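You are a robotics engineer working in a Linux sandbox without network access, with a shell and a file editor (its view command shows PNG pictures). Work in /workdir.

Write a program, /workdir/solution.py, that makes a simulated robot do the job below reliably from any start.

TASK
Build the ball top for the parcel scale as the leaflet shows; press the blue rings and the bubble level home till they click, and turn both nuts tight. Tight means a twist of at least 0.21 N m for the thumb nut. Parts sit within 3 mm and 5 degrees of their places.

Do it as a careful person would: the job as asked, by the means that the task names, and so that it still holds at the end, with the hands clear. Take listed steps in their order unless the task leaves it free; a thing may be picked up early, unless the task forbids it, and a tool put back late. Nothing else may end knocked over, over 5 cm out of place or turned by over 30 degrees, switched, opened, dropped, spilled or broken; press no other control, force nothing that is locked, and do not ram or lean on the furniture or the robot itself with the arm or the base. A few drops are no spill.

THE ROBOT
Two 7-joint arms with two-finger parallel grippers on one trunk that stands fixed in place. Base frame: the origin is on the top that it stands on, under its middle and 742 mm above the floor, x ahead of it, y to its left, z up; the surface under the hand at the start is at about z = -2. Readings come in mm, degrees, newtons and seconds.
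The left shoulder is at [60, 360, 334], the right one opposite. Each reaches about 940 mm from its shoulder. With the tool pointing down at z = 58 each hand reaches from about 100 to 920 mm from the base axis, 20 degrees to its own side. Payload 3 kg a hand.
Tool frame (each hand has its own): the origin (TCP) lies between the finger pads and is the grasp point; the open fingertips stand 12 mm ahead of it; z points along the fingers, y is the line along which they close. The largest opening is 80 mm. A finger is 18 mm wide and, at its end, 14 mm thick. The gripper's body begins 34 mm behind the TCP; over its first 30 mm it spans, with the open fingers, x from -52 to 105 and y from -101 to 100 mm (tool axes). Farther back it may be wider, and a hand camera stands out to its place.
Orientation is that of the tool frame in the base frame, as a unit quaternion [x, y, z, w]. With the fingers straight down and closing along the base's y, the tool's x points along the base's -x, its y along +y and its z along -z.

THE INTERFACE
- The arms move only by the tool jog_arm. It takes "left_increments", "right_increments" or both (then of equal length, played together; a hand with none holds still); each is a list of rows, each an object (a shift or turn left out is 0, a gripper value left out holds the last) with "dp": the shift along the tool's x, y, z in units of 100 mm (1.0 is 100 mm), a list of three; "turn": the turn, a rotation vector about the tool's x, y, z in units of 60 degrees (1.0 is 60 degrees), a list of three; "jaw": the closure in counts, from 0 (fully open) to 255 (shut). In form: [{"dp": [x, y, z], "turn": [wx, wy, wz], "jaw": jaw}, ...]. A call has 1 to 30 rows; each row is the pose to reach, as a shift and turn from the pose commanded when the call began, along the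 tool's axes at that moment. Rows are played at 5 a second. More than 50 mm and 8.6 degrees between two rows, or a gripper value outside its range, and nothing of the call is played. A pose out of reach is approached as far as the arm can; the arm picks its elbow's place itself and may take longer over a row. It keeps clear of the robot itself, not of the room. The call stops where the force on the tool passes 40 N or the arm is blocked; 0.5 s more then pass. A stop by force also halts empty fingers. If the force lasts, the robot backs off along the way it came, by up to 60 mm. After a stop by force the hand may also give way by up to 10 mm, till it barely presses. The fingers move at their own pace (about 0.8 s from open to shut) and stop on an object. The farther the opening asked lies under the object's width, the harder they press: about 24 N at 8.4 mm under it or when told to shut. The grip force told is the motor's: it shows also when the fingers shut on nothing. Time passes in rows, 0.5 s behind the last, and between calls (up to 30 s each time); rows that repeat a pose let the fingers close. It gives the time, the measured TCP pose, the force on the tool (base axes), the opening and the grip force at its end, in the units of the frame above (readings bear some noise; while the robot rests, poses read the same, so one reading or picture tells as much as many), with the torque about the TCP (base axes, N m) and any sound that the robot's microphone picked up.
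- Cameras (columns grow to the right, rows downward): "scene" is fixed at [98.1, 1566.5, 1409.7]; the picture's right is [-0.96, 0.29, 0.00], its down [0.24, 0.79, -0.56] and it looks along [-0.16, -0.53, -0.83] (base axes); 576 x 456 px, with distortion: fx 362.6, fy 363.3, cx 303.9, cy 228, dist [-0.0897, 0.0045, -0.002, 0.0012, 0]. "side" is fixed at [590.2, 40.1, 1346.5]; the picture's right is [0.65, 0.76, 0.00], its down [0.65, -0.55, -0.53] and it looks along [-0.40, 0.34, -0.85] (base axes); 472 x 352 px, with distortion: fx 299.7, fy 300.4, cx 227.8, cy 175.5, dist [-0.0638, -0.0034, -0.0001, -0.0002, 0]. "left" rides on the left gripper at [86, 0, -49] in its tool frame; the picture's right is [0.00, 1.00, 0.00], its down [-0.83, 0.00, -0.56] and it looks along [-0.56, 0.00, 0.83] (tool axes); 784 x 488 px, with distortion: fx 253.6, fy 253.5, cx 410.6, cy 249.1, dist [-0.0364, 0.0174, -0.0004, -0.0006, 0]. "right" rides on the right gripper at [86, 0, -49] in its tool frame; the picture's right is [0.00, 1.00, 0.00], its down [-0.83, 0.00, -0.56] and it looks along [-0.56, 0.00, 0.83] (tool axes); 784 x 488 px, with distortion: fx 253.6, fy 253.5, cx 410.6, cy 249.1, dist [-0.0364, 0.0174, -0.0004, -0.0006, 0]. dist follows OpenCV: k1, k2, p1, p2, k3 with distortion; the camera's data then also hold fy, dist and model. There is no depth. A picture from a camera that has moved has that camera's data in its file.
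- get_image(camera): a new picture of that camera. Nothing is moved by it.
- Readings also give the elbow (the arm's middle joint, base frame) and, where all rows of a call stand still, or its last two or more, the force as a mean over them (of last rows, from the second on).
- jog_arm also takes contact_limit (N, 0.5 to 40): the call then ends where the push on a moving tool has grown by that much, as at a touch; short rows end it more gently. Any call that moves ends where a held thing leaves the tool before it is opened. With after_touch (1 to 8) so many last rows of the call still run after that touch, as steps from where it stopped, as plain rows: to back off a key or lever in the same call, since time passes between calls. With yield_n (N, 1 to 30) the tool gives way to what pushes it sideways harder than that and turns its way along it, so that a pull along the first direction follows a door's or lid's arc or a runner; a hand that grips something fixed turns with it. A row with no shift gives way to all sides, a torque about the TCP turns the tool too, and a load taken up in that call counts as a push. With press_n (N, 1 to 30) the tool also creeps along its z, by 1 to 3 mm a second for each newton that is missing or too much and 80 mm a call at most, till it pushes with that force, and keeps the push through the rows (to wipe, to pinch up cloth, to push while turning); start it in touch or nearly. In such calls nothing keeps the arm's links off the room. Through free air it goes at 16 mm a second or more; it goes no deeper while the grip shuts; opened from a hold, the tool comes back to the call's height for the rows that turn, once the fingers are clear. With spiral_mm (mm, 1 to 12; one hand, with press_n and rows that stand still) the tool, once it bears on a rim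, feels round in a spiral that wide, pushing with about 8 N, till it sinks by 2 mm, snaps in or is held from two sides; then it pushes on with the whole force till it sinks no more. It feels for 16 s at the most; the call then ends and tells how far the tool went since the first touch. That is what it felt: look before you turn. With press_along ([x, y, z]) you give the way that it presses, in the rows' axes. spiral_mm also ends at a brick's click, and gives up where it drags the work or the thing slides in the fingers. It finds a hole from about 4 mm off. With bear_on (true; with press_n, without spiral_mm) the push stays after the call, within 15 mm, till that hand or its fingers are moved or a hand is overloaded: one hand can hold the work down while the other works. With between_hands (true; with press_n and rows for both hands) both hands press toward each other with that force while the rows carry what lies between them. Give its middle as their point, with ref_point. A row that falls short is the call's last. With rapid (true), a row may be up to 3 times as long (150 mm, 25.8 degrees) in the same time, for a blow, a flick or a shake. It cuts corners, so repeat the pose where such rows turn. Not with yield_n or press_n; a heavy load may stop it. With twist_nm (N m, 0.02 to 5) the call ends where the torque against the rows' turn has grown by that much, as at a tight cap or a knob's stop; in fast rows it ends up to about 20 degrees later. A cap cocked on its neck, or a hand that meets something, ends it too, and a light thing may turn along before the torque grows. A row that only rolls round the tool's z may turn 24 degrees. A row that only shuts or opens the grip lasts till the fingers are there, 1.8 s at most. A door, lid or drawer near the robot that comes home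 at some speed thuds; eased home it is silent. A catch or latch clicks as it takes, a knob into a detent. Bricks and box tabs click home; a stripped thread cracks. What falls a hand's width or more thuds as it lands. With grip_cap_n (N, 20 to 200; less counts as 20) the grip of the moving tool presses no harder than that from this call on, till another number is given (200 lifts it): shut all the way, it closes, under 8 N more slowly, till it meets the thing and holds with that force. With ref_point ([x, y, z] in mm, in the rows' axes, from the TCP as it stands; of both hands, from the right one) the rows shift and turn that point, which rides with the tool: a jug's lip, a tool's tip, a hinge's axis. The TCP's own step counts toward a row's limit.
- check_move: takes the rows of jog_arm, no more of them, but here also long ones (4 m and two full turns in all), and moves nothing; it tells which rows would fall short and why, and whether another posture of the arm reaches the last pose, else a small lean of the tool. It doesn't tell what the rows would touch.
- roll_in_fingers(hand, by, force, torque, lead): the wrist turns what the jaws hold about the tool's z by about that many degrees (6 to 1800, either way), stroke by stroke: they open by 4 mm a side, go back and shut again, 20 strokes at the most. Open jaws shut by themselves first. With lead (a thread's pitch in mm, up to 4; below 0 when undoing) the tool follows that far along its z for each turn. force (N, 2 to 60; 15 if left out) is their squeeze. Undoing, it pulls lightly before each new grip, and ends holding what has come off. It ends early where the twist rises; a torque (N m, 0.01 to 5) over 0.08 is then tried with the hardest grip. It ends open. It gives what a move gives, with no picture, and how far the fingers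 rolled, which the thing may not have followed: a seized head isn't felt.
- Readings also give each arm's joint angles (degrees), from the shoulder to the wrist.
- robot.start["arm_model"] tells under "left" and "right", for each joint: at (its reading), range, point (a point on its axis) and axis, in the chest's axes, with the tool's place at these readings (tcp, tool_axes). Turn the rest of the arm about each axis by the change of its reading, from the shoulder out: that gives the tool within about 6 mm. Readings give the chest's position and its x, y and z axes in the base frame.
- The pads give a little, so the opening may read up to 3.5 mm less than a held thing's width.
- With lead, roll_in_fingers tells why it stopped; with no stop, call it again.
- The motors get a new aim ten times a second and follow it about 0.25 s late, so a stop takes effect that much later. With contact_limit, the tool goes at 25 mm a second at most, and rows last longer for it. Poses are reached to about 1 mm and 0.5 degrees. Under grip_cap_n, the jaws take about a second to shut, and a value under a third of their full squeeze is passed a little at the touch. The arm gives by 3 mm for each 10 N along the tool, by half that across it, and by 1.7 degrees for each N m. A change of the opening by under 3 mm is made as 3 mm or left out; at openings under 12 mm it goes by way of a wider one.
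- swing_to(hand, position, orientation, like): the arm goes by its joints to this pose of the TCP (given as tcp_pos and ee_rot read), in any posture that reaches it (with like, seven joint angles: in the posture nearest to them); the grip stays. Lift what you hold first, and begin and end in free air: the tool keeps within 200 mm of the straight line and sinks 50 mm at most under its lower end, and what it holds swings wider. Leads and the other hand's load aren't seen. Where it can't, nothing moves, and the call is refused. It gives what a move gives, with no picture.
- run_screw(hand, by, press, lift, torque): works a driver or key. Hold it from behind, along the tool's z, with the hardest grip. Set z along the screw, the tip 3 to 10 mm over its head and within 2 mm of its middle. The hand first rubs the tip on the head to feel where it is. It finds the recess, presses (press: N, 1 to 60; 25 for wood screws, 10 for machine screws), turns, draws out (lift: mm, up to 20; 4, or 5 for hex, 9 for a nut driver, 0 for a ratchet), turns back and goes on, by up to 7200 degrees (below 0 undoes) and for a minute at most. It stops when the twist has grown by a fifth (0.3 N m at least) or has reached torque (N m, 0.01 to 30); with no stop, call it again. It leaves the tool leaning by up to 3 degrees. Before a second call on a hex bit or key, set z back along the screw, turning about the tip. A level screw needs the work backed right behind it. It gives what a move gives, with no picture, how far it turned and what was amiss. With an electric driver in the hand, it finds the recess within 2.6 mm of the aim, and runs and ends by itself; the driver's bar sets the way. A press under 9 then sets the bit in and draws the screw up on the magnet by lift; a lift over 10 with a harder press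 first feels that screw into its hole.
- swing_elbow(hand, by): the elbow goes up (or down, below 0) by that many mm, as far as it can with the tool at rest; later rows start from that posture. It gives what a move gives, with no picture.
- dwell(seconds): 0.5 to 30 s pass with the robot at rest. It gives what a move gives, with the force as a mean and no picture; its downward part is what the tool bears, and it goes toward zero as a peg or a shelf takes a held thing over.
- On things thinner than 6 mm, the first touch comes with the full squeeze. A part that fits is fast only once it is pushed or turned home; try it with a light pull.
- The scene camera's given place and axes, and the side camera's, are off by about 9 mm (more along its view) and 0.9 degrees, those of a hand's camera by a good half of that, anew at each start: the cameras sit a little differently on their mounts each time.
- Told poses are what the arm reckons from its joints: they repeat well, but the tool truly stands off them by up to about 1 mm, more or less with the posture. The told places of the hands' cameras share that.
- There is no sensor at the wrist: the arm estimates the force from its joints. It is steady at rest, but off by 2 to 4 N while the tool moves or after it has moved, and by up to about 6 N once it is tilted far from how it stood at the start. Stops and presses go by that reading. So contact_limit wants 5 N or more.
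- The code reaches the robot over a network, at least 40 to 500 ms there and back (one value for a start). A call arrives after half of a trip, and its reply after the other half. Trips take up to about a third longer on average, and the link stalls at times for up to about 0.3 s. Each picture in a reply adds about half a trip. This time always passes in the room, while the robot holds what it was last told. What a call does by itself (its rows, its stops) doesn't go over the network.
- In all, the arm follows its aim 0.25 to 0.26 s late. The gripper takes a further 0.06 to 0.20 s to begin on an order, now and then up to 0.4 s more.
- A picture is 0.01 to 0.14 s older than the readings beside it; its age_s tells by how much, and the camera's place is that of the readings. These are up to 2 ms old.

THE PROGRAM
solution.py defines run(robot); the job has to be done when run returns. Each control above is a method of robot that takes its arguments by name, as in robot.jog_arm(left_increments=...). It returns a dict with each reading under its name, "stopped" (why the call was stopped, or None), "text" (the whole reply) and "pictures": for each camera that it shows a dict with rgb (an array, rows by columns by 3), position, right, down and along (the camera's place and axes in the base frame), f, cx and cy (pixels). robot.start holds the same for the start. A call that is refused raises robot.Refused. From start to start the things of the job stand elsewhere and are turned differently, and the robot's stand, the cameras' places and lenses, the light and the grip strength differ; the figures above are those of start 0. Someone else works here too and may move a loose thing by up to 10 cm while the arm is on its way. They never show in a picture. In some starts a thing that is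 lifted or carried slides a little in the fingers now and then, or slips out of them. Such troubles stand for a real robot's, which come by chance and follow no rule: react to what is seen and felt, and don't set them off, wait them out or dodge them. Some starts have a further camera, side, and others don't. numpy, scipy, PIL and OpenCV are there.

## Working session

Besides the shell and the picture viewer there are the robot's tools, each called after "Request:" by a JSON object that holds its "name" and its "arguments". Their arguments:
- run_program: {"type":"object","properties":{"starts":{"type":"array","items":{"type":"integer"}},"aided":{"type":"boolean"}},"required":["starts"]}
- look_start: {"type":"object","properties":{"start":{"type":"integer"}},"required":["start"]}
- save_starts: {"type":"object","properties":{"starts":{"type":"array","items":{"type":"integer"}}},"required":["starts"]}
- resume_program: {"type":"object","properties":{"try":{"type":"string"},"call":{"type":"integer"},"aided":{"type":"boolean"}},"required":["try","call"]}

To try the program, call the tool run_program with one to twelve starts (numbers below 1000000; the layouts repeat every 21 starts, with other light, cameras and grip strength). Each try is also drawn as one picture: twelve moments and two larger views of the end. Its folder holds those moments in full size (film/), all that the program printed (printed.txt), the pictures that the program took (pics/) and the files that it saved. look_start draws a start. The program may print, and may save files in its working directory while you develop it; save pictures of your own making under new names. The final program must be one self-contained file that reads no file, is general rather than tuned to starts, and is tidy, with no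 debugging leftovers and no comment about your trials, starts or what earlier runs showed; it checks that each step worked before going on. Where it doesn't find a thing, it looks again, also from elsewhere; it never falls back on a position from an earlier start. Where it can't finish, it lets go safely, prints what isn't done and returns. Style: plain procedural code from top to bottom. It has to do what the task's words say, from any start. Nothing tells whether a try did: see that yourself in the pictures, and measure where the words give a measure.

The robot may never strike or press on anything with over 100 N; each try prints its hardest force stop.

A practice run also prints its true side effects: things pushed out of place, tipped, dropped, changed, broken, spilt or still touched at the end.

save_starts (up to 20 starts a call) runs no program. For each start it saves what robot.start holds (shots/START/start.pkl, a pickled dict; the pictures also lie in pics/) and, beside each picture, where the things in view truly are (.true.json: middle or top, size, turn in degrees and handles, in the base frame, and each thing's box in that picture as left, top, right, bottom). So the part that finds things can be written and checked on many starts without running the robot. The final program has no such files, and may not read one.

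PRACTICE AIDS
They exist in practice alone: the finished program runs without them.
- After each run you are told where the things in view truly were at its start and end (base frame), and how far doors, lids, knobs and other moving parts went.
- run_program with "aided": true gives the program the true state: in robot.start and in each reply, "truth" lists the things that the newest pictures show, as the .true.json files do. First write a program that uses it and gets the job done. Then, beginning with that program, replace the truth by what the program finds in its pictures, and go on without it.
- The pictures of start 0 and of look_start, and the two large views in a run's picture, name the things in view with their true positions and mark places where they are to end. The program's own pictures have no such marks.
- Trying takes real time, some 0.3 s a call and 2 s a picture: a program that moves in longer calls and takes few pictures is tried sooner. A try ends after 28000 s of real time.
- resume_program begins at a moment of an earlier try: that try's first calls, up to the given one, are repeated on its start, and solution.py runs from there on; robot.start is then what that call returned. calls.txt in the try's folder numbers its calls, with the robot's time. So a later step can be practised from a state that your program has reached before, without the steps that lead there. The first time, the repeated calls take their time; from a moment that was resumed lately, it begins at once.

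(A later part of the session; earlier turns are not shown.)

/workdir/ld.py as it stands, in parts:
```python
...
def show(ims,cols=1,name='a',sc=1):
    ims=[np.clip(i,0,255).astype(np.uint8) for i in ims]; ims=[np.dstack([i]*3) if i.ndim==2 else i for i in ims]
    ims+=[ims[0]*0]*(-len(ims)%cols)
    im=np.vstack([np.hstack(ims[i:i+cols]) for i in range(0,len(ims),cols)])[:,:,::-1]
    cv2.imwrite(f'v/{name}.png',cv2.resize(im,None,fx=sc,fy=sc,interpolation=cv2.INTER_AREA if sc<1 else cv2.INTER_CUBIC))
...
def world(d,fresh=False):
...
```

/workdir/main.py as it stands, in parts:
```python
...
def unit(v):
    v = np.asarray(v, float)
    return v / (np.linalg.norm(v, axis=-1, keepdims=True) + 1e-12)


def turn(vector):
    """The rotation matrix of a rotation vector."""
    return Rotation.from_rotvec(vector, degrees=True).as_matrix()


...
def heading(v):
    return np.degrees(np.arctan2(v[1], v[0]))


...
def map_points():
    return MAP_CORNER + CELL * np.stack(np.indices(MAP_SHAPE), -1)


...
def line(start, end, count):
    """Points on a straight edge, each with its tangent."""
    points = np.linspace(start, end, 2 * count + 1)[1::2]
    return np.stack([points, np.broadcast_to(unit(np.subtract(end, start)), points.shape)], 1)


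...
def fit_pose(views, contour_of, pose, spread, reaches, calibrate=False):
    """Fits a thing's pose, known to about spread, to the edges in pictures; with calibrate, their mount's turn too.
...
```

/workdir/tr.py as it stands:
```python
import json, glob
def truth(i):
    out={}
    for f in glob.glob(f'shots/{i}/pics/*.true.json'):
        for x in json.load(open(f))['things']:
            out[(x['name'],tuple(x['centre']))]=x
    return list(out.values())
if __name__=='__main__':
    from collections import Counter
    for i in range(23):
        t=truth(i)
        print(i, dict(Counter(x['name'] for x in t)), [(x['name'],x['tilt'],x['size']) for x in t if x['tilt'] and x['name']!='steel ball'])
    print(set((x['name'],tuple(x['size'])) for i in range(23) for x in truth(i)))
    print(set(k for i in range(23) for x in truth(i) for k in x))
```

```bash
cd /workdir && cat src/80_place.py src/90_run.py
```

```text
# ---------------------------------------------------------------- setting in

def see_held(w, hold, view):
    """Measures anew how the part lies in the fingers, where it may have slid, and masks it in the picture.

    A ball's outline is too faint to tell its distance, so it is only looked for across the line of sight.
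    """
    expected, bar = held_pose(hold, view.tool), hold.kind == "bar"
    shifts = shift_grid(5, 0.5, 8) @ turn([0, 0, expected[3]]).T
    if hold.kind == "ball":
        shifts = shift_grid(0, 0, 5)[:, 2:] * unit(np.cross(view.tool[0] - camera_pose(view)[0], view.tool[1][:, 1]))
    pose, fit = likeliest_shift(hold.kind, [view], expected, shifts, 0.5 if hold.kind == "ball" else 3)
    if fit > 0.2:
        if hold.kind != "ball":
            pose = fit_part(hold.kind, [view], pose, (2, 1, 2, 0.01 + 0.3 * bar, 0.01 + bar), (3 + 3 * bar, 2))[0]
        vars(hold).update(vars(make_hold(hold.kind, hold.hand, pose, view.tool)))
        note_load(w, hold)
    w.robot.note("   held", hold.kind, round(fit, 2), (pose - expected)[:3] @ pose_axes(expected), (pose - expected)[3:])
    ahead = w.load[hold.hand][w.load[hold.hand][:, 0] < CAMERA_IN_TOOL[0] + 30]
    corners = project(view, view.tool[0] + ahead @ view.tool[1].T).clip(-2000, 3000)
    cv2.fillConvexPoly(view.clear, cv2.convexHull(np.rint(corners).astype(np.int32)), 0)


def track_platter(w, views):
    """Measures the platter's pose anew, also if someone has moved it; gives how far it has moved, or None."""
    pose, share = fit_platter(w, views, w.platter, (3, 3, 1, 2, 0.001))
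    w.robot.note("   platter", round(share, 2), pose[:4] - w.platter[:4])
    if share < (0.4 if np.abs(pose[:4] - w.platter[:4]).max() < 2 else 0.55):
        pose = spot_platter(w, views[0], 0.6, 3)
        if pose is None:
            return None
    moved = np.abs(pose[:4] - w.platter[:4]).max()
    w.platter, w.bench = pose, pose[2] - PLATTER_TOP
    if moved > 3:
        note_obstacles(w)
    return moved


def bring_over(w, hold, spot):
    """Carries a part to just above its spot and lines it up by eye; tells whether that worked."""
    hand, entry = hold.hand, KINDS[hold.kind].entry
    for _ in range(3):
        plan = plan_setting(w, hold, spot)
        if not plan or not swing(w, hand, plan.joints):
            return False
        for go, height in ((move, 18), (steer, 10), (steer, 4)):
            if height > 4:
                view = take_picture(w, hand)
                see_held(w, hold, view)
                moved = track_platter(w, [view])
                if moved is None:
                    return False
                if moved > 8:
                    break
            place, axes = tool_for(hold, on_platter(w, spot, entry + height), w.platter[3] + plan.yaw)
            if not go(w, hand, place, axes, speed=3 * height + 10) or not holding(w, hold):
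                return False
        else:
            w.robot.note("   off", (held_pose(hold, pose_of(w, hand))[:3] - on_platter(w, spot, entry)) @ pose_axes(held_pose(hold, pose_of(w, hand))))
            return True
    return False


def push_till_click(w, hand):
    """Pushes down from a touch, harder each time, with no more travel than the arm's give and the click take up."""
    for force in (12, 20, 30):
        if not w.clicked:
            feel_down(w, hand, 2.5 + 0.25 * force, speed=5, force=force)


def lower(w, hold, lowest):
    """Lowers a held part, on past passing touches, till its base is that low or it rests; gives how low it got."""
    for _ in range(4):
        before = base_height(w, hold)
        if before < lowest + 1 or feel_down(w, hold.hand, before - lowest) or base_height(w, hold) > before - 1.5:
            break
    w.robot.note("   base", round(base_height(w, hold), 1))
    return base_height(w, hold)


def insert(w, hold):
    """Lowers a lined-up part into its place, feeling for the way in where it catches; tells whether it went in."""
    lowest = release_height(hold)
    inside = lowest + (8 if hold.kind == "nut" else 4)
    for reach in (3, 4, None):
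        if lower(w, hold, lowest) < inside or w.clicked:
            return holding(w, hold)
        if not reach or hold.kind == "ball" or not holding(w, hold):
            break
        play(w, hold.hand, [{}] * 8, press_n=4, spiral_mm=reach, press_along=(-hold.axes[:, 2]).tolist())
        if base_height(w, hold) < inside:
            return holding(w, hold)
    return False


def press_home(w, hand, kind, spot):
    """Presses on a ring or the level with the fingertips; tells whether it clicked."""
    axes = tool_axes(heading(-w.aim[hand][1][:, 0]))
    top = on_platter(w, spot, KINDS[kind].seat + KINDS[kind].height + FINGERTIP)
    move(w, hand, top + 16 * UP, axes, speed=60)
    set_opening(w, hand, 25 if kind == "ring" else 0)
    steer(w, hand, top + 8 * UP, axes, speed=30)
    feel_down(w, hand, 12, speed=5)
    push_till_click(w, hand)
    w.robot.note("   fingertips", w.clicked, pose_of(w, hand)[0] - top)
    move(w, hand, top + HOVER * UP, axes, speed=100)
    return w.clicked


def roll_room(w, hand):
    """How far the tool can roll about its axis from here, backward and forward."""
    (place, axes), room = w.aim[hand], []
    for way in (-1, 1):
        joints, angle = joints_of(w, hand), 0
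        while angle < 360:
            rolled = axes @ turn([0, 0, way * (angle + 10)])
            joints, reached = solve_joints(hand, joints, place, rolled, 4)
            spare = np.minimum(joints - JOINT_RANGE[0], JOINT_RANGE[1] - joints)[0]
            if (not reached or (spare < [3, 3, 3, 2, 3, 3, 20]).any()
                    or arm_gap(w, hand, joints, joints_of(w, OTHER[hand]), JOG_MARGIN) < 7
                    or hand_room(w, place[None], rolled[None], hand_outline(NUT_OPENING)[FINGER_POINTS:]) < 2):
                break
            angle += 10
        room.append(angle)
    return room


def roll(w, hand, angle, step=22.0, sink=0.0, **options):
    """Rolls the tool about its axis, clockwise from above, by a step a row."""
    count = min(int(abs(angle) / step) + 1, 30)
    return play(w, hand, [{"dp": [0, 0, sink * k / count / 100], "turn": [0, 0, angle * k / count / 60]}
                          for k in range(1, count + 1)], **options)


def start_thread(w, hold, angle):
    """Turns a nut about its own axis, however it lies in the fingers, with a light push."""
    turns = np.linspace(0, -angle * hold.axes[:, 2], int(angle / 8) + 2)[1:]
    shifts = [hold.offset - turn(vector) @ hold.offset - hold.axes[:, 2] for vector in turns]
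    play(w, hold.hand, [{"dp": (shift / 100).tolist(), "turn": (vector / 60).tolist()}
                        for shift, vector in zip(shifts, turns)], twist_nm=0.4)


def stroke(w, hand, angle, step, limit):
    """Grips the nut, turns it and lets go; tells whether it resisted with the limit or let the fingers slip."""
    grip(w, hand)
    roll(w, hand, angle, step, twist_nm=limit)
    resisted, loaded = "torque grew" in w.reading["text"], w.reading[hand + "_moment"][2]
    set_opening(w, hand, NUT_OPENING)
    w.robot.note("   stroke", angle, resisted, round(loaded - w.reading[hand + "_moment"][2], 2))
    return resisted or abs(loaded - w.reading[hand + "_moment"][2]) > 1.2 * TIGHT


def tighten(w, hold):
    """Runs a nut down its stud stroke by stroke till it is tight; tells whether it is."""
    hand, start = hold.hand, held_pose(hold, pose_of(w, hold.hand))[:3] + KINDS["nut"].grip * UP
    turned = min(roll_room(w, hand)[1], 160)
    start_thread(w, hold, turned)
    set_opening(w, hand, NUT_OPENING)
    while turned < 11 * 360:
        move(w, hand, start - min(turned / 360 + 1, 6.5) * UP, tool_axes(heading(-w.aim[hand][1][:, 0])))
        roll(w, hand, -(roll_room(w, hand)[0] // 30 * 30 or 20))
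        angle = max(roll_room(w, hand)[1], 20)
        if stroke(w, hand, angle, 22, 1.4 * TIGHT) and turned > 3.5 * 360:
            roll(w, hand, -min(roll_room(w, hand)[0], 60))
            if stroke(w, hand, 30, 3, 1.7 * TIGHT):
                return True
        turned += angle
    return False


def in_place(w, kind, spot, views):
    """Whether the pictures show a part of that kind on its spot."""
    pose = seat_pose(w, kind, spot)
    if kind in ("ball", "ring"):
        score = 2 * part_score(w, kind, views, make_chart(pose, 30, 1.25), pose[2])[20:29, 20:29].max()
    else:
        score = likeliest_shift(kind, views, pose, shift_grid(2, 2, 0), 3)[1]
    w.robot.note("   check", kind, spot, round(score, 2))
    return score > 0.42


def set_in(w, hold, spot):
    """Puts a held part in its place, makes it fast and lets go; tells whether that felt and looks right."""
    hand, kind, w.clicked = hold.hand, KINDS[hold.kind], False
    if not bring_over(w, hold, spot):
        return False
    if not insert(w, hold):
        shift_by(w, hand, (kind.entry + HOVER - base_height(w, hold)) * UP, speed=50)
        return False
    w.robot.note("   in", (held_pose(hold, pose_of(w, hand))[:3] - on_platter(w, spot, 0)) @ pose_axes(held_pose(hold, pose_of(w, hand))))
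    if hold.kind in CLICKING:
        push_till_click(w, hand)
    fast = hold.kind != "nut" or tighten(w, hold)
    let_go(w, hand, kind.width + 9)
    shift_by(w, hand, (kind.entry + HOVER - base_height(w, hold)) * UP, speed=100)
    view = take_picture(w, hand)
    track_platter(w, [view])
    there = in_place(w, hold.kind, spot, [view])
    if hold.kind in CLICKING:
        return w.clicked or there and press_home(w, hand, hold.kind, spot)
    return there and fast


# ---------------------------------------------------------------- the job

def new_world(robot):
    w = SimpleNamespace(robot=robot, reading=robot.start, bench=-4.0, random=np.random.default_rng(0),
                        mount={hand: np.zeros(6) for hand in SIDE}, load={hand: np.zeros((0, 3)) for hand in SIDE},
                        clicked=False, built=[], parts=[], rejects=[], tall=np.zeros(MAP_SHAPE, np.float32))
    w.aim = {hand: pose_of(w, hand) for hand in SIDE}
    w.dead_ends = {hand: [] for hand in SIDE}
    w.bracket = {hand: told_bracket(w, hand) for hand in SIDE}
    return w


def take_stock(w):
    """Surveys the bench, and takes the platter and the parts out of the room's map, since they will move."""
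    list_parts(w, survey(w), w.platter, 540)
    points = map_points()
    w.front = min(pose[:2] @ w.wall[0] for pose in [w.platter] + [part.pose for part in w.parts])
    covered = np.any([platter_footprint(w, points, 10)] + [footprint(p.kind, p.pose, points, 8) for p in w.parts], 0)
    w.room[((w.room < 3.5) | covered) & (w.tall == 0) & (w.room < WALL_HEIGHT)] = 0
    count, labels = cv2.connectedComponents(np.uint8(w.room > 0))
    sizes = np.bincount(labels[grow(np.uint8(covered), 9) == 0], minlength=count)
    w.room[(sizes[labels] < 4) & (w.room < 45)] = 0
    note_obstacles(w)


def look_about(w, middle, reach=200.0):
    """Finds the platter and the loose parts round a place anew; gives the pictures."""
    hand, bearing = w.main, heading(middle[:3] - shoulder(w.main))
    use_hand(w, hand)
    set_opening(w, hand, 80)
    views = [look_at(w, hand, middle, 290, bearing + yaw, slant)
             for yaw, slant in ((0, 4), (-70, 22), (-25, 26), (25, 26), (70, 22))]
    views = list(filter(None, views))
    if views:
        track_platter(w, views)
        list_parts(w, views, middle, reach)
        note_obstacles(w)
    w.robot.note("   looked about", len(views), [(p.kind, *p.pose[:2].round().tolist(), round(float(p.score), 2)) for p in w.parts if np.abs(p.pose[:2] - middle[:2]).max() < reach])
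    return views


def choose_part(w, kind, spot):
    """The loose part of a kind that is easiest to get, with its grasp; None if there is none."""
    best = None
    for part in sorted((part for part in w.parts if part.kind == kind), key=lambda part: -part.score):
        grasp = None if best and best.cost < 5 else choose_grasp(w, part, spot)
        if grasp:
            grasp.part, grasp.cost = part, grasp.cost + 6 * part.misses
            best = grasp if not best or grasp.cost < best.cost else best
    return best


def search_bench(w):
    """Finds the platter and all the loose parts anew."""
    use_hand(w, w.main)
    set_opening(w, w.main, 80)
    views = look_closely(w)
    if views:
        track_platter(w, views[3:] + views[:3])
        list_parts(w, views, w.platter, 680)
        note_obstacles(w)
    w.robot.note("   looked everywhere", len(views), [(p.kind, *p.pose[:2].round().tolist(), round(float(p.score), 2)) for p in w.parts])


def build_step(w, kind, spot):
    w.dead_ends = {hand: [] for hand in SIDE}
    for _ in range(8):
        grasp = choose_part(w, kind, spot)
        if not grasp:
            search_bench(w)
            grasp = choose_part(w, kind, spot)
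        if not grasp:
            raise Unfinished(f"no {kind} is in sight and in reach")
        w.robot.note("STEP", kind, spot, grasp.part.pose[:3], grasp.hand, round(grasp.cost, 1), grasp.direct, grasp.opening, "pitch", round(np.degrees(np.arcsin(grasp.axes[2, 0]))))
        hold = pick_up(w, grasp.part, grasp)
        grasp.part.misses += 1
        if hold and grasp.direct and set_in(w, hold, spot):
            return
        if hold and holding(w, hold):
            taker = setting_hand(w, kind, spot) or w.main
            if any(holding(w, hold) and put_down(w, hold, taker) for _ in range(3)):
                if grasp.direct:
                    look_about(w, w.platter)
                continue
            if holding(w, hold):
                raise Unfinished(f"there is no way on with the {kind}")
        w.robot.note("FAILED")
        w.load[grasp.hand] = np.zeros((0, 3))
        look_about(w, pose_of(w, grasp.hand)[0])
    raise Unfinished(f"the {kind} wouldn't go in")


def build(w):
    for kind in KINDS:
        for spot in KINDS[kind].spots:
            if not any(part.kind == kind and part.spot == spot for part in w.built):
                w.robot.save(w)
                build_step(w, kind, spot)
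                w.built.append(SimpleNamespace(kind=kind, spot=spot))


def stand_clear(w):
    """Sets down what a hand still holds, right where it is, and takes the arms away."""
    for hand in SIDE:
        if len(w.load[hand]):
            place = w.aim[hand][0]
            feel_down(w, hand, place[2] - w.bench)
            let_go(w, hand, w.reading[hand + "_opening"] + 9)
            move(w, hand, place, speed=80)
        park(w, hand)


def run(robot):
    w = new_world(robot)
    try:
        take_stock(w)
        build(w)
        print("The ball top is built.")
    except (Unfinished, robot.Refused) as reason:
        lacking = {kind: len(KINDS[kind].spots) - sum(part.kind == kind for part in w.built) for kind in KINDS}
        print(f"Not finished: {reason}. Not fitted:", ", ".join(f"{n} x {kind}" for kind, n in lacking.items() if n))
    stand_clear(w)
```

```bash
cd /workdir && cat src/50_platter.py && cat sol_dev.py log.py ld.py sim.py sims.sh t25.py t40.py ed.py
```

```text
# ---------------------------------------------------------------- the platter

def on_platter(w, spot, height=PLATTER_TOP):
    """The place of a spot of the platter, at a height over the bench."""
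    return w.platter[:3] + pose_axes(w.platter) @ [spot[0], spot[1], height - PLATTER_TOP]


def seat_pose(w, kind, spot):
    return np.array([*on_platter(w, spot, KINDS[kind].seat), w.platter[3], 0])


def platter_footprint(w, points, margin):
    return (np.abs((points - w.platter[:2]) @ pose_axes(w.platter)[:2, :2]) < PLATTER_HALF + margin).all(-1)


def platter_contour(w, eye):
    """The edges of the platter and of what is built into it that show from the eye, in its own frame.

    An edge of its top is left out where the side below it shows as a mere sliver.
    """
    top, foot = (rectangle(PLATTER_HALF, z, (40, 40)) for z in (0, -PLATTER_TOP))
    pieces = [top[np.abs(facing(top, eye) - 0.1) > 0.1], foot[facing(foot, eye) > 0.1][::3]]
    for spot in set(CUP_HOLES + [LEVEL_HOLE]) - {part.spot for part in w.built}:
        pieces.append(circle((*spot, 0), LEVEL_HOLE_RADIUS if spot == LEVEL_HOLE else CUP_HOLE_RADIUS, 30))
    uppermost = {part.spot: part.kind for part in w.built if part.kind != "ball"}
    things = [(kind, np.array([*spot, KINDS[kind].seat - PLATTER_TOP, 0, 0])) for spot, kind in uppermost.items()]
    for kind, pose in things:
        own = part_contour(kind, eye - pose[:3])
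        free = np.hypot(*own[:, 0, :2].T) > 12 if kind == "ring" else own[:, 0, 2] + pose[2] > -1
        pieces.append(placed(own[free], pose))
    contour = np.vstack(pieces)
    for kind, pose in things:
        rise = pose[2] + KINDS[kind].height * np.array([[1], [0.7], [0.4]]) - contour[:, 0, 2]
        passes = contour[:, 0] + (eye - contour[:, 0]) * (rise / (eye[2] - contour[:, 0, 2]))[..., None]
        contour = contour[~(footprint(kind, pose, passes[..., :2]) & (rise > 2)).any(0)]
    return contour


def fit_platter(w, views, pose, spread, calibrate=False):
    return fit_pose(views, lambda eye: platter_contour(w, eye), pose, spread, (10, 6, 3, 2), calibrate)


def spot_platter(w, view, least_share=0.75, height_spread=20):
    """Looks all over a picture for the platter's edges and holes; gives its pose or None."""
    chart, height, contour = make_chart(camera_pose(view)[0], 600, 3.0), w.bench + PLATTER_TOP, platter_contour(w, 900 * UP)
    edges, found = cv2.GaussianBlur(as_planes(blend([view], chart, height)[1]), (0, 0), 1), []
    for yaw in range(0, 360, 3):
        points, tangents = (placed(contour, (0, 0, 0, yaw, 0)) @ [1, 1j, 0]).T
        pattern = np.zeros((101, 101), complex)
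        np.add.at(pattern, tuple(np.rint(as_planes(points) / chart.step + 50).astype(int).T), -tangents ** 2)
        (place,), (score,) = peaks(cv2.matchTemplate(edges, as_planes(pattern), cv2.TM_CCORR), chart, 9, 1)
        found.append((score, *(place + 50 * chart.step), height, yaw, 0))
    fits = [fit_platter(w, [view], np.array(pose), (20, 20, height_spread, 20, 0.001))
            for _, *pose in sorted(found)[-10:]]
    pose, share = max(fits, key=lambda fit: fit[1])
    return pose if share > least_share and abs(pose[2] - height) < 1.5 * height_spread else None
import sys,os; sys.path.insert(0,'/workdir')
import main
from log import Log,restore
def run(robot):
    robot=Log(robot)
    if robot.start['time']>5:
        f=open('/workdir/resume.txt').read().strip(); robot.n=int(f.split('state')[-1][:-2])+(robot.start is not robot._r.start)
        main.told_bracket=lambda w,h:None; main.take_stock=lambda w:(restore(w,f),main.note_obstacles(w))
    main.run(robot)
"""dev: logging proxy round the robot; saves views with readings"""
import numpy as np, pickle, time
np.set_printoptions(precision=1,suppress=True,linewidth=200)
class Log:
    def __init__(s,robot):
        s._r=robot; s.Refused=robot.Refused; s.start=robot.start
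        if 'left_tcp_pos' not in s.start: s.start=robot.dwell(seconds=.5)
        s.last=s.start; s.f=open('log.txt','w'); s.n=0; s.t0=time.time(); s.meta=[]
    def note(s,*a): print(*a,file=s.f,flush=True)
    def save(s,w):
        import zlib
        d={k:v for k,v in w.__dict__.items() if k not in('robot','hand_maps','arm_map')}; d['reading']={k:v for k,v in w.reading.items() if k!='pictures'}
        open(f'state{s.n}.z','wb').write(zlib.compress(pickle.dumps(d),1)); s.note('saved',s.n)
    def __getattr__(s,name):
        def call(**kw):
            s.n+=1
            h=kw.get('hand') or kw.get('camera') or ('left' if 'left_increments' in kw else 'right')
            try: r=getattr(s._r,name)(**kw)
            except s.Refused as e: s.n-=1; s.note(s.n,name,h,'REFUSED',e,np.array(kw.get('position',0)),np.array(kw.get('like',0))); raise
            if name=='get_image':
                p=r['pictures'][h]
                s.meta.append(dict(n=s.n,hand=h,pic={k:v for k,v in p.items() if k!='rgb'},reading={k:v for k,v in s.last.items() if k.startswith(('left_','right_'))},truth=r.get('truth')))
                pickle.dump(s.meta,open('meta.pkl','wb')); s.note(s.n,'pic',len(s.meta)-1,h)
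            elif h+'_tcp_pos' in r:
                s.last=r
                extra=[l.replace('the commanded pose','cp').replace('the force on the tool','F')[:110] for l in r['text'].split('\n') if not l.startswith(('left_','right_','chest','time','head','left joints','right joints','stops so far'))]
                s.note(s.n,f"{r['time']:.0f}s/{time.time()-s.t0:.0f}",name[:5],h[0],*[f'{k[:5]}={v}' for k,v in kw.items() if isinstance(v,(int,float))],np.array(r[h+'_tcp_pos']),'F',np.array(r[h+'_wrist_force']).round().astype(int),'Mz',r[h+'_moment'][2],'op',r[h+'_opening'],'q',np.round(r[h+'_joint angles']).astype(int),
                       ('dq %.0f'%np.abs(np.array(kw['like'])-r[h+'_joint angles']).max()) if 'like' in kw else '',*extra)
            return r
        return call
def restore(w,f,keep=('reading',)):
    import zlib
    w.__dict__.update({k:v for k,v in pickle.loads(zlib.decompress(open(f,'rb').read())).items() if k not in keep})
"""dev: load a run's views"""
import pickle,glob,cv2,numpy as np,time,sys
from main import *
from tr import truth
import main
_s=pickle.load(open('/workdir/shots/0/start.pkl','rb')); _b={h:told_bracket(SimpleNamespace(reading=_s),h) for h in SIDE}; _tb=main.told_bracket
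main.told_bracket=lambda w,h: _tb(w,h) if h in (w.reading.get('pictures') or {}) else _b[h]
np.set_printoptions(precision=2,suppress=True,linewidth=170)
def load(d,count=None):
    meta=pickle.load(open(d+'/meta.pkl','rb'))[:count]
    f=sorted(glob.glob(d+'/pics/*left.png')+glob.glob(d+'/pics/*right.png'),key=lambda s:int(s.split('/')[-1].split('_')[0])); f=[x for x in f if '/000_' not in x]
    w=new_world(SimpleNamespace(start=meta[0]['reading'])); views=[]
    for m,x in zip(meta,f):
        w.reading=m['reading']; h=m['hand']
        v=make_view(w,h,dict(m['pic'],rgb=cv2.imread(x)[:,:,::-1])); v.meta=m; v.file=x; views.append(v)
    return w,views
def show(ims,cols=1,name='a',sc=1):
    ims=[np.clip(i,0,255).astype(np.uint8) for i in ims]; ims=[np.dstack([i]*3) if i.ndim==2 else i for i in ims]
    ims+=[ims[0]*0]*(-len(ims)%cols)
    im=np.vstack([np.hstack(ims[i:i+cols]) for i in range(0,len(ims),cols)])[:,:,::-1]
    cv2.imwrite(f'v/{name}.png',cv2.resize(im,None,fx=sc,fy=sc,interpolation=cv2.INTER_AREA if sc<1 else cv2.INTER_CUBIC))
def ready(d):
    w,V=load(d)
    for v in V:
        w.platter=spot_platter(w,v)
        if w.platter is not None: break
    w.platter=fit_platter(w,V,w.platter,(20,20,20,20,.001),calibrate=True)[0]; w.bench=w.platter[2]-30
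    return w,V
def hcol(H): return cv2.applyColorMap(np.clip(np.sqrt(np.maximum(H,0))*13,0,255).astype(np.uint8),cv2.COLORMAP_TURBO)[...,::-1]*(H>0)[...,None]
def roomim(w,H=None,step=2,u=(-300,520),v=750):
    H=w.room if H is None else H
    U,Vv=np.meshgrid(np.arange(u[1],u[0],-step),np.arange(v,-v,-step),indexing='ij')
    P=w.platter[:2]+np.stack([U,Vv],-1)@turn([0,0,w.ahead])[:2,:2].T
    im=hcol(H)
    if 0:
        L=np.zeros(MAP_SHAPE,bool); L[cells(w.dbg[1])]=1; im[L&(H<=0)]=70
    return np.ascontiguousarray(im[cells(P)])
def world(d,fresh=False):
    "the state after the survey, cached"
    import os
    w,V=load(d,34); n=[i for i,v in enumerate(V) if camera_pose(v)[0][2]<300]; V=V[:n[0]] if n else V; w.reading=V[-1].meta["reading"]
    hi=[v for v in V if camera_pose(v)[0][2]>450]; low=[v for v in V if camera_pose(v)[0][2]<=450]; f=d+'/world.pkl'
    if os.path.exists(f) and not fresh:
        s=pickle.load(open(f,'rb')); w.mount['left'][:]=s.pop('m'); w.__dict__.update(s)
        for v in V: mask_robot(v); mask_tall_things(w,v)
    else:
        measure_mount(V[:1])
        for v in V:
            w.platter=spot_platter(w,v)
            if w.platter is not None: break
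        w.ahead=(w.platter[3]+60)%90-60; w.main='left'
        w.platter=fit_platter(w,hi,w.platter,(20,20,20,20,.001),calibrate=True)[0]; print(d,'high',w.platter,w.mount['left'])
        measure_room(w,V); print('    all',w.platter,w.mount['left'],'tall',w.tall.max())
        pickle.dump(dict(m=w.mount['left'],**{k:getattr(w,k) for k in 'platter ahead main bench room tall wall'.split()}),open(f,'wb'))
    return w,low,hi
def state(d,n=None):
    import zlib
    ns=sorted(int(f.split('state')[-1][:-2]) for f in glob.glob(d+'/state*.z')); k=max(x for x in ns if n is None or x<=n)
    s=pickle.loads(zlib.decompress(open(f'{d}/state{k}.z','rb').read())); w=new_world(SimpleNamespace(start=s['reading'],note=lambda *a:None)); w.__dict__.update(s); return w
_meta={}
def metas(d):
    if d not in _meta:
        f=sorted(glob.glob(d+'/pics/*left.png')+glob.glob(d+'/pics/*right.png'),key=lambda s:int(s.split('/')[-1].split('_')[0])); f=[x for x in f if '/000_' not in x]
        _meta[d]=list(zip(pickle.load(open(d+'/meta.pkl','rb')),f))
    return _meta[d]
def pic(d,i,w=None):
    m,x=metas(d)[i]; w=w or state(d,m['n']-1); w.reading=m['reading']
    v=make_view(w,m['hand'],dict(m['pic'],rgb=cv2.imread(x)[:,:,::-1])); v.meta=m; return w,v
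def overlay(v,pts,sc=1,col=(255,0,0),im=None):
    if im is None: im=cv2.resize(np.clip(np.float32(v.rgb)*(.6+.4*v.clear[...,None]),0,255).astype(np.uint8),None,fx=sc,fy=sc,interpolation=cv2.INTER_CUBIC)
    for p in (project(v,pts)+.5)*sc-.5:
        if abs(p).max()<1e4: cv2.circle(im,tuple(np.rint(p*16).astype(int)),16,col,-1,cv2.LINE_AA,4)
    return im
def events(d):
    "(picture index, kind, spot, following note) for the pictures of the steps"
    L=open(d+'/log.txt').read().split('\n'); kind=None
    for i,l in enumerate(L):
        if l.startswith('STEP'): kind=l.split()[1]; spot=eval(l[l.index('('):l.index(')')+1])
        if ' pic ' in l and kind: yield int(l.split()[2]),kind,spot,(L[i+1].split()+[''])[0]
"""dev: kinematic dry run of all the planning on a surveyed room"""
from ld import *
import main,os
class Fake:
    class Refused(Exception): pass
    def __init__(s,w): s.w=w; s.out=[]
    def note(s,*a):
        if a[0]=='STEP': s.out.append(f"{a[1]}{a[3][:2].round().astype(int)}{a[4][0]} c{a[5]:.0f}"+(f" p{a[9]}" if a[9] else '')+' RELAY'*(not a[6])+' n'*int(a[7]<2*KINDS[a[1]].radius+10) if a[5]>6 or a[9] else a[1][0])
        elif a[0][0]!=' ': s.out.append(' '.join(map(str,a)))
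    def save(s,w): pass
    def at(s,h,q,**k):
        o,f=link_frames(h,q); return {**s.w.reading,h+'_joint angles':q,h+'_tcp_pos':o[0,6],h+'_ee_rot':Rotation.from_matrix(f[0,6]).as_quat(),'stopped':None,'text':'','heard':'snap',**k}
    def swing_to(s,hand,like,**k): return s.at(hand,np.array(like))
    def jog_arm(s,**k):
        h='left' if 'left_increments' in k else 'right'; q=joints_of(s.w,h); p,a=s.w.aim[h]; op=s.w.reading[h+'_opening']; ok=[True]
        for r in k[h+'_increments']:
            if 'dp' in r: q,ok=solve_joints(h,q,p+a@np.array(r['dp'])*100,a@turn(np.array(r['turn'])*60),8); q=q[0]
            if 'jaw' in r: op=max(80*(1-r['jaw']/255),s.width if r['jaw']==255 else 0)
        if not ok[0]: s.note('SHORT',q.round())
        return s.at(h,q,**{h+'_opening':op})
def seen(w,part,view): w.robot.width=KINDS[part.kind].width; return part.pose
main.take_picture=lambda w,h:None; main.spot_again=seen; main.see_held=lambda *a:None; main.track_platter=lambda *a:0; main.in_place=lambda *a:True; main.search_bench=main.look_about=lambda *a:[]
def tight(w,hold): w.robot.note('roll',sum(roll_room(w,hold.hand))); return True
main.tighten=tight
sw=main.swing
def swing2(w,h,g):
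    r=sw(w,h,g)
    if not r: w.robot.note('NOWAY',h,joints_of(w,h).round(),g.round())
    return r
main.swing=swing2
def start(d):
    w,V,hi=world(d); main.survey=lambda w:V; w.robot=Fake(w); take_stock(w); w.aim={h:pose_of(w,h) for h in SIDE}; w.mount['right'][:]=1; w.reading.update(stopped=None,text=''); return w
if __name__=='__main__':
  for d in sys.argv[1:]:
    w=start(d); t=time.time()
    try: build(w); r='OK'
    except Unfinished as e: r=f'UNFINISHED {e} {[(p.kind,p.pose[:2].round()) for p in w.parts if p.kind in str(e)]}'
    print(d[5:],f'{time.time()-t:.0f}s',', '.join(w.robot.out),r,flush=True)
#!/bin/bash
# sims.sh run... : dry runs on two processors
sh build.sh; printf 'runs/%s\n' "$@" | OMP_NUM_THREADS=1 OPENBLAS_NUM_THREADS=1 timeout 570 xargs -P2 -n1 python sim.py 2>&1
from sim import *
ims=[]
for d,xy in (('runs/014_start5',(643,43)),('runs/014_start9',(627,100))):
    w=start(d); part=min(w.parts,key=lambda p:np.linalg.norm(p.pose[:2]-xy)); note_obstacles(w,part); k=KINDS[part.kind]
    P=map_points()[w.tall>0]-part.pose[:2]; L=P@turn([0,0,w.ahead])[:2,:2]; n=np.abs(L[:,0])<10
    print(d,part.kind,'ahead',round(w.ahead),'wall',round(w.wall[1]-part.pose[:2]@w.wall[0]),'left',L[n&(L[:,1]>0),1].min().round(),'right',L[n&(L[:,1]<0),1].max().round(),'h',np.median(w.tall[w.tall>0][n&(abs(L[:,1])<130)]))
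    O=[(y,p,r,o) for y in range(0,360,5) for p in range(-20,61,4) for r in range(-24,25,6) for o in(0,1,-1)]
    A=np.array([tool_axes(y,p)@turn([r,0,0]) for y,p,r,o in O]); O=np.array(O); best=[]
    for o in (0,1,-1):
        op=80 if o else 2*k.radius+8; s=O[:,3]==o; a=A[s]; H=hand_outline(op); low=-(H[:FINGER_POINTS]@a[:,2].T).min(0)
        pl=part.pose[:3]+(low+2)[:,None]*UP+o*(37-k.radius)*unit(a[:,:,1]*[1,1,0])
        body=np.vstack([H[FINGER_POINTS:]]+[circle((0,0,z),48,12)[:,0] for z in(-110,-150,-190,-230)])
        r=hand_room(w,pl,a,body,below=.3)
        for ro in (0,6,12,18,24):
            m=np.abs(O[s][:,2])==ro; print('  off',o,'roll',ro,'room',r[m].max(),(r[m]==r[m].max()).sum(),O[s][m][r[m].argmax()][:3]) if r[m].max() else 0
    V=world(d)[1]; ims+=[v.rgb for v in V[-4:-2]]
show(ims,2,sc=.8)
from ld import *
ims=[]
for d,n,kind in (('runs/029_start0',None,'bar'),('runs/028_start11',200,'ball')):
    w=state(d,n); note_obstacles(w); im=roomim(w,w.hand_maps[0],step=1.5,u=(-250,500),v=560); ims.append(im)
show(ims,2)
def sub(f,a,b):
    import glob
    f=glob.glob('src/'+f+'*')[0] if f[0].isdigit() else f
    s=open(f).read(); assert s.count(a)==1,(f,s.count(a),a); open(f,'w').write(s.replace(a,b))
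def fun(f,name,text):
    "replace a whole function"
    import glob,re
    f=glob.glob('src/'+f+'*')[0]; s=open(f).read(); m=re.search(r'^def '+name+r'\(.*?(?=^\n\n\S|\Z)',s,re.S|re.M); assert m,name
    open(f,'w').write(s[:m.start()]+text.lstrip('\n')+s[m.end():] if text else s[:m.start()-2]+s[m.end():])
```

```bash
cd /workdir && ls; ls runs | tr '\n' ' '; df -h . | tail -1; cat sm.py lg.sh at.sh t20.py
```

```text
__pycache__
at.sh
balls.pkl
build.sh
cam.py
dev.py
ed.py
ld.py
lg.sh
log.py
main.py
mk.py
mont.py
pics
resume.txt
runs
s1.txt
s2.txt
shots
sim.py
sims.sh
sm.py
sol_dev.py
solution.py
src
src_bak1
start0
t1.py
t10.py
t11.py
t12.py
t13.py
t14.py
t15.py
t16.py
t17.py
t18.py
t2.py
t20.py
t21.py
t22.py
t23.py
t24.py
t25.py
t26.py
t3.py
t30.py
t31.py
t32.py
t33.py
t34.py
t35.py
t36.py
t37.py
t38.py
t39.py
t4.py
t40.py
t5.py
t6.py
t7.py
t8.py
t9.py
tr.py
v
003_start7 005_start1 006_start1 007_start1 008_start1 009_start1 010_start1 011_start1 012_start5 012_start8 013_start0 013_start1 013_start10 013_start11 013_start2 013_start26 013_start29 013_start3 013_start4 013_start48 013_start7 013_start9 014_start48 014_start5 014_start8 014_start9 015_start1 015_start2 016_start1 017_start1 018_start1 019_start1 020_start1 021_start1 021_start2 022_start2 022_start3 023_start3 024_start3 025_start12 025_start13 025_start3 025_start8 026_start13 027_start12 028_start0 028_start1 028_start10 028_start11 028_start14 028_start15 028_start16 028_start17 028_start18 028_start2 028_start4 028_start7 029_start0 029_start10 029_start15 029_start16 029_start4 029_start7 /dev/vda        252G  3.8G   78G   5% /
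"""sm.py NNN... : one-glance summary of runs"""
import sys,glob,re,numpy as np
for a in sys.argv[1:]:
  for d in sorted(glob.glob(f'runs/{a}*')):
    o=[]; st=[]
    for l in open(d+'/log.txt'):
        t=l.split(); n=t[0]
        if n=='STEP': m=re.search(r'\] (\w)\w+ ([\d.]+) (\w+) \S+ pitch (\S+)',l); o.append('|'+t[1][:2]+('R' if m[1]=='r' else '')+(m[4] if m[4]!='0' else '')+('~' if m[3]=='False' else ''))
        elif n=='FAILED': o.append(f' FAIL@{last}')
        elif n=='check': o.append(f'({t[-1]})' if t[-1][-1]!=')' and float(t[-1])<.6 else '')
        elif n=='looked': o.append(' look'+t[1][0])
        elif n=='fingertips': o.append(' tips'+t[1][0])
        elif n=='stroke':
            st.append(int(t[1]))
            if t[2]=='True' or abs(float(t[3]))>.25: o.append(f' {sum(st)}:{t[2][0]}{t[3]}')
        elif n=='held':
            v=np.array(re.findall(r'-?[\d.]+',l)[1:],float)
            if np.abs(v).max()>2: o.append(f' held{v.round().astype(int)}')
        elif n.isdigit():
            last=n
            if 'left the tool' in l: o.append(f' SLIP@{n}')
            if 'thud' in l: o.append(f' THUD@{n}')
            if 'spira=' in l: o.append('s')
            if 'out of reach' in l: o.append(f' SHORT@{n}')
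            if 'passed' in l or 'blocked' in l: o.append(f' HIT@{n}')
        elif n not in('saved','platter','seen','off','in','base'): o.append(' '+' '.join(t[:3]))
        if n=='STEP': st=[]
    print(d[5:],re.sub(' +',' ',''.join(o)))
#!/bin/sh
# lg.sh run [from-pattern]: compact log
sed -n "/${2:-STEP}/,\$p" runs/$1/log.txt | grep -v "^saved" | sed -e 's/ q \[[^]]*\]//' -e 's/np.float64//' -e 's/  */ /g' -e 's/stopped in row \([0-9]*\) ([a-z]* hand):/STOP\1/' -e 's/F changed by as much.*/touch/' -e 's/(the readings are.*//' -e 's/the left tool went since the first touch/went/' -e 's/jog_a //' -e 's/\[ /[/g' -e 's/ \]/]/g'| cut -c1-190
#!/bin/sh
# at.sh run from to: compact log between two call numbers
sh lg.sh $1 "^$2 " | sed "/^$3 /q" | sed -e 's/ Mz [^ ]*//' -e 's/s\/[0-9]* / /' | cut -c1-${4:-150}
from ld import *
import os
d=sys.argv[1]; ims=[]
for i in map(int,sys.argv[2:]):
    w,v=pic(d,i); ims.append(cv2.resize(np.float32(v.rgb[200:460,280:540]),None,fx=1.3,fy=1.3,interpolation=cv2.INTER_CUBIC))
    t=v.meta['truth']
    print(i,v.tool[0],[(x['name'][-4:],x['centre'],x['tilt']) for x in t if np.linalg.norm(np.array(x['centre'][:2])-v.tool[0][:2])<float(os.environ.get('R',40))] if t else None)
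show(ims,min(len(ims),4))
```

```bash
cd /workdir && cat > t41.py <<'E'
from ld import *
ims=[]
for d in ('runs/014_start5','runs/014_start9'):
    w,V,hi=world(d); ims+=[V[-4].rgb[:400,100:700],V[-3].rgb[:400,100:700]]
show(ims,2,sc=1.2)
E
python t41.py; grep -h "left the tool" runs/*/log.txt | cut -c1-90; grep -l "left the tool" runs/*/log.txt
```

```text
28 253s/51 jog_a l [259.3 491.7  99.4] F [ 1 -1  0] Mz -0.09 op 0.0 q [  78  -21  -97  160
306 569s/558 jog_a l [281.2 360.3  43.5] F [ 0  0 -1] Mz -0.06 op 0.0 q [ -5  21  30 160 1
351 662s/649 swing l [263.1 589.   98.1] F [0 0 0] Mz 0.21 op 0.0 q [-49  15   0 140   2  
92 179s/364 jog_a l [361.1 784.8  99.6] F [1 0 0] Mz -0.14 op 0.0 q [-53  19  -2 133   1  
382 666s/858 jog_a l [738.1 634.9  74.2] F [ 1  0 -1] Mz 0.07 op 0.0 q [ -23   51    1   7
70 126s/226 jog_a l [ 343.5 1039.5   95.5] F [0 1 0] Mz -0.05 op 0.0 q [-67  50   0  78   
110 191s/280 jog_a l [633.7 604.1 103.3] F [ 0 -1  0] Mz -0.15 op 0.0 q [-21  31  -2 111  
73 149s/242 jog_a l [368.7 426.2 112. ] F [0 0 0] Mz -0.06 op 0.0 q [-12  -9   0 171   0  
435 792s/772 swing l [412.6 192.4 123. ] F [-1  0  1] Mz -0.24 op 0.0 q [  7  -1  19 158  
runs/016_start1/log.txt
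runs/021_start1/log.txt
runs/028_start1/log.txt
runs/028_start11/log.txt
runs/029_start0/log.txt
runs/029_start15/log.txt
runs/029_start7/log.txt
```

View /workdir/v/a.png

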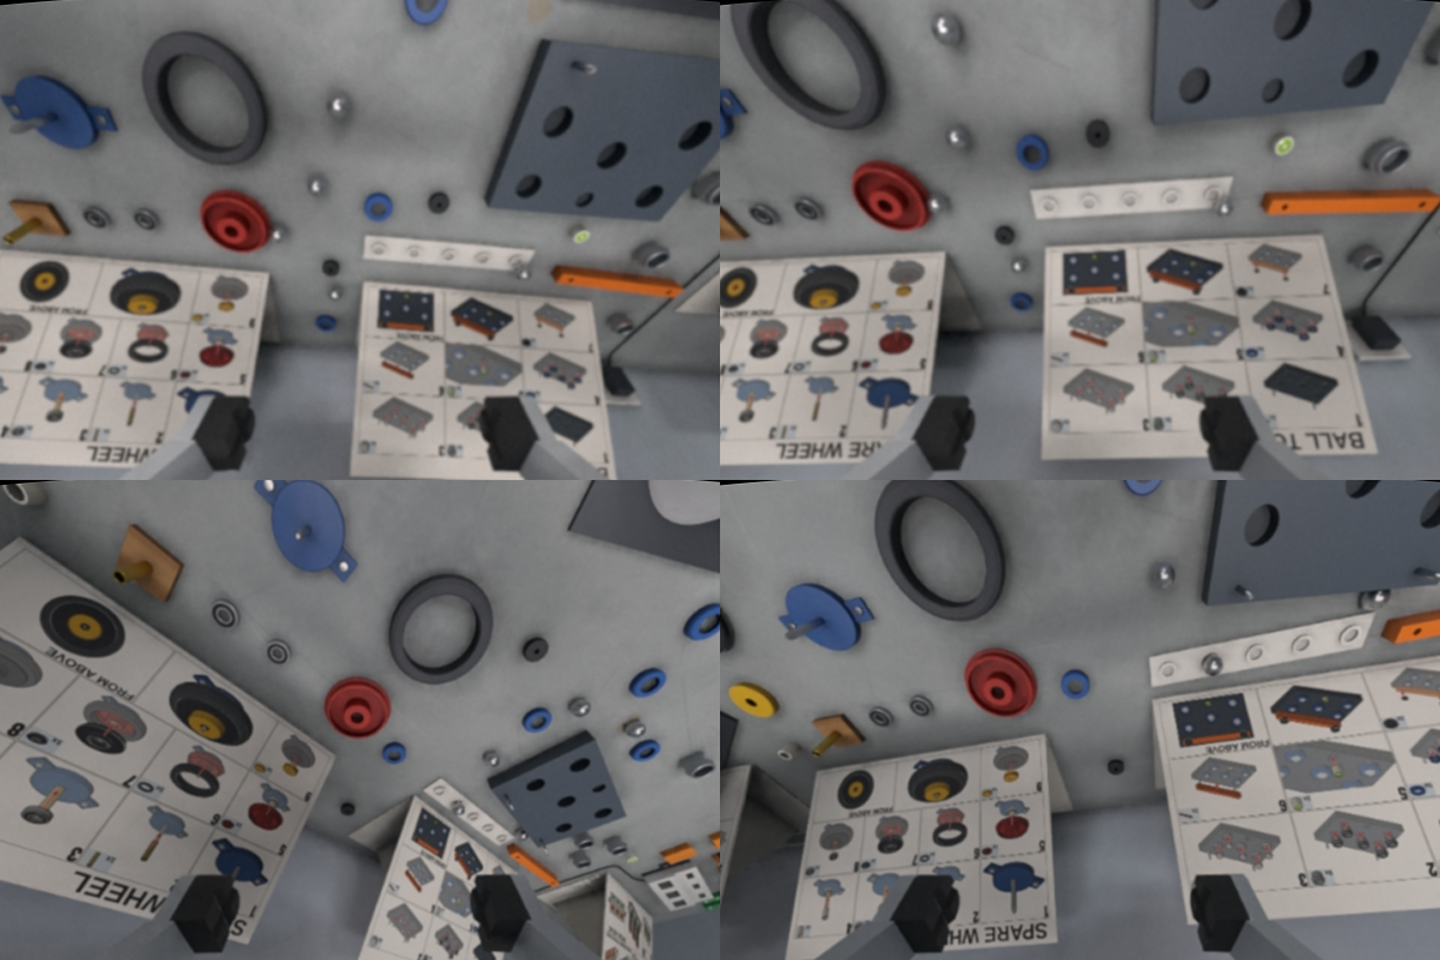

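```bash
cd /workdir && cat > t42.py <<'E'
from ld import *
for d in sys.argv[1:]:
    w,V,hi=world('runs/'+d); n=int(d.split('start')[1]); T=truth(n)
    print(d,'ahead',w.ahead,'wall',heading(w.wall[0]))
    L=[t for k,t in (T.items() if isinstance(T,dict) else enumerate(T)) if 'leaf' in t['name']]
    print([(t['name'],t['centre'],t['size'],t['yaw']) for t in L])
    VV=[SimpleNamespace(**{**vars(v),'clear':v.uncovered}) for v in V+hi]
    c,lab=cv2.connectedComponents(np.uint8(w.tall>0)); R=turn([0,0,heading(w.wall[0])])
    for l in range(1,c):
        m=(lab==l)&(w.tall>10)&(w.tall<w.tall[lab==l].max()-10); P=map_points()[m]; pl=np.linalg.lstsq(np.c_[P,np.ones(len(P))],w.tall[m],rcond=None)[0]
        up=unit(pl[:2]); foot=np.array([-up[1],up[0]]); s=np.linalg.norm(pl[:2]); tilt=np.degrees(np.arctan(s)); top=w.tall[lab==l].max()
        for e in ((P@foot).min(),(P@foot).max()):
            pose=np.array([*(foot*e-up*pl[2]/s),w.bench,heading(up),-tilt])
            con=line((40,0,0),((top-25)/np.sin(np.radians(tilt)),0,0),40)
            p,sh=fit_pose(VV,lambda eye:con,pose,(5,5,.01,1,1),(5,3,2))
            print('  ',l,'top',top.round(),pose[:3]@R,pose[3:],'->',p[:3]@R,p[3:],round(sh,2),'wall',(w.wall[1]-p[:2]@w.wall[0]).round())
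    for t in L: print('  true ends',(np.array(t['centre'])@R)[1]+np.array([-210,210]))
E
cat tr.py; python t42.py 014_start5 014_start9 028_start11 029_start0
```

```text
import json, glob
def truth(i):
    out={}
    for f in glob.glob(f'shots/{i}/pics/*.true.json'):
        for x in json.load(open(f))['things']:
            out[(x['name'],tuple(x['centre']))]=x
    return list(out.values())
if __name__=='__main__':
    from collections import Counter
    for i in range(23):
        t=truth(i)
        print(i, dict(Counter(x['name'] for x in t)), [(x['name'],x['tilt'],x['size']) for x in t if x['tilt'] and x['name']!='steel ball'])
    print(set((x['name'],tuple(x['size'])) for i in range(23) for x in truth(i)))
    print(set(k for i in range(23) for x in truth(i) for k in x))
014_start5 ahead 1.0859446613868329 wall -0.4140553386131671
[]
   1 top 273.0 [338.47 707.55  -2.9 ] [ -0.68 -59.84] -> [339.84 709.02  -2.9 ] [ -0.86 -60.04] 0.84 wall 402.0
   1 top 273.0 [ 340.43 1131.09   -2.9 ] [ -0.68 -59.84] -> [ 341.14 1129.89   -2.9 ] [ -0.62 -59.98] 1.0 wall 400.0
   2 top 272.0 [ 518.07 -437.18   -2.9 ] [ -0.73 -60.  ] -> [ 517.84 -437.67   -2.9 ] [ -0.77 -60.08] 0.21 wall 224.0
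   2 top 272.0 [520.22 -44.1   -2.9 ] [ -0.73 -60.  ] -> [521.49 -46.26  -2.9 ] [ -0.91 -60.22] 1.0 wall 220.0
   3 top 274.0 [520.81 109.73  -2.9 ] [ -0.65 -59.94] -> [521.27 112.21  -2.9 ] [ -0.49 -60.18] 1.0 wall 220.0
   3 top 274.0 [522.58 535.42  -2.9 ] [ -0.65 -59.94] -> [523.94 534.17  -2.9 ] [ -0.84 -60.1 ] 1.0 wall 218.0
014_start9 ahead -38.844736890767535 wall -32.594736890767535
[]
   1 top 273.0 [380.36 -98.8   -5.92] [-33.03 -60.02] -> [379.78 -96.16  -5.92] [-33.15 -59.96] 1.0 wall 222.0
   1 top 273.0 [383.57 323.89  -5.92] [-33.03 -60.02] -> [384.44 322.19  -5.92] [-33.   -60.01] 0.99 wall 217.0
   2 top 273.0 [355.19 490.1   -5.92] [-33.95 -59.81] -> [356.16 491.4   -5.92] [-33.91 -60.  ] 1.0 wall 245.0
   2 top 273.0 [365.23 912.99  -5.92] [-33.95 -59.81] -> [366.46 911.96  -5.92] [-34.12 -60.13] 1.0 wall 235.0
   3 top 271.0 [ 202.39 1074.97   -5.92] [-32.66 -59.72] -> [ 206.03 1077.43   -5.92] [-32.83 -59.96] 0.93 wall 396.0
   3 top 271.0 [ 202.87 1497.66   -5.92] [-32.66 -59.72] -> [ 203.64 1496.27   -5.92] [-32.69 -59.96] 0.98 wall 398.0
028_start11 ahead -29.04296142227423 wall -30.79296142227423
[]
   1 top 272.0 [ 367.02 -120.54   -5.24] [-30.84 -59.69] -> [ 368.04 -120.52   -5.24] [-30.91 -60.08] 1.0 wall 215.0
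   1 top 272.0 [367.37 301.4   -5.24] [-30.84 -59.69] -> [369.11 300.64  -5.24] [-31.05 -59.95] 0.97 wall 214.0
   2 top 273.0 [368.72 457.35  -5.24] [-30.77 -59.78] -> [369.43 459.2   -5.24] [-30.88 -60.09] 0.99 wall 213.0
   2 top 273.0 [368.52 881.1   -5.24] [-30.77 -59.78] -> [369.86 880.43  -5.24] [-31.03 -60.12] 1.0 wall 213.0
   3 top 274.0 [ 185.62 1051.89   -5.24] [-30.58 -60.04] -> [ 188.42 1055.74   -5.24] [-31.35 -60.62] 0.89 wall 394.0
   3 top 274.0 [ 184.24 1417.35   -5.24] [-30.58 -60.04] -> [ 181.5  1421.04   -5.24] [-30.53 -59.95] 0.44 wall 401.0
runs/029_start0 high [451.14 678.61  26.75 256.74   0.  ] [-2.37 -1.38 -8.87 -0.19 -0.01 -0.24]
    all [450.92 678.37  26.87 256.73   0.  ] [-2.37 -1.49 -8.88 -0.16  0.02 -0.24] tall 273.86792
029_start0 ahead -13.45023274660798 wall -13.45023274660798
[]
   1 top 271.0 [501.88 -26.33  -3.13] [-13.25 -59.7 ] -> [501.83 -24.75  -3.13] [-13.35 -59.9 ] 1.0 wall 213.0
   1 top 271.0 [500.37 396.77  -3.13] [-13.25 -59.7 ] -> [501.43 395.46  -3.13] [-13.27 -59.93] 1.0 wall 213.0
   2 top 274.0 [ 314.77 1143.79   -3.13] [-12.75 -60.23] -> [ 316.89 1150.31   -3.13] [-13.48 -59.99] 0.9 wall 398.0
   2 top 274.0 [ 310.72 1477.37   -3.13] [-12.75 -60.23] -> [ 312.25 1474.39   -3.13] [-12.78 -60.26] 0.42 wall 402.0
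   3 top 272.0 [495.51 588.86  -3.13] [-10.27 -59.88] -> [495.96 590.26  -3.13] [-10.22 -60.06] 1.0 wall 219.0
   3 top 272.0 [ 471.97 1013.24   -3.13] [-10.27 -59.88] -> [ 472.89 1010.52   -3.13] [-10.38 -60.09] 1.0 wall 242.0
```

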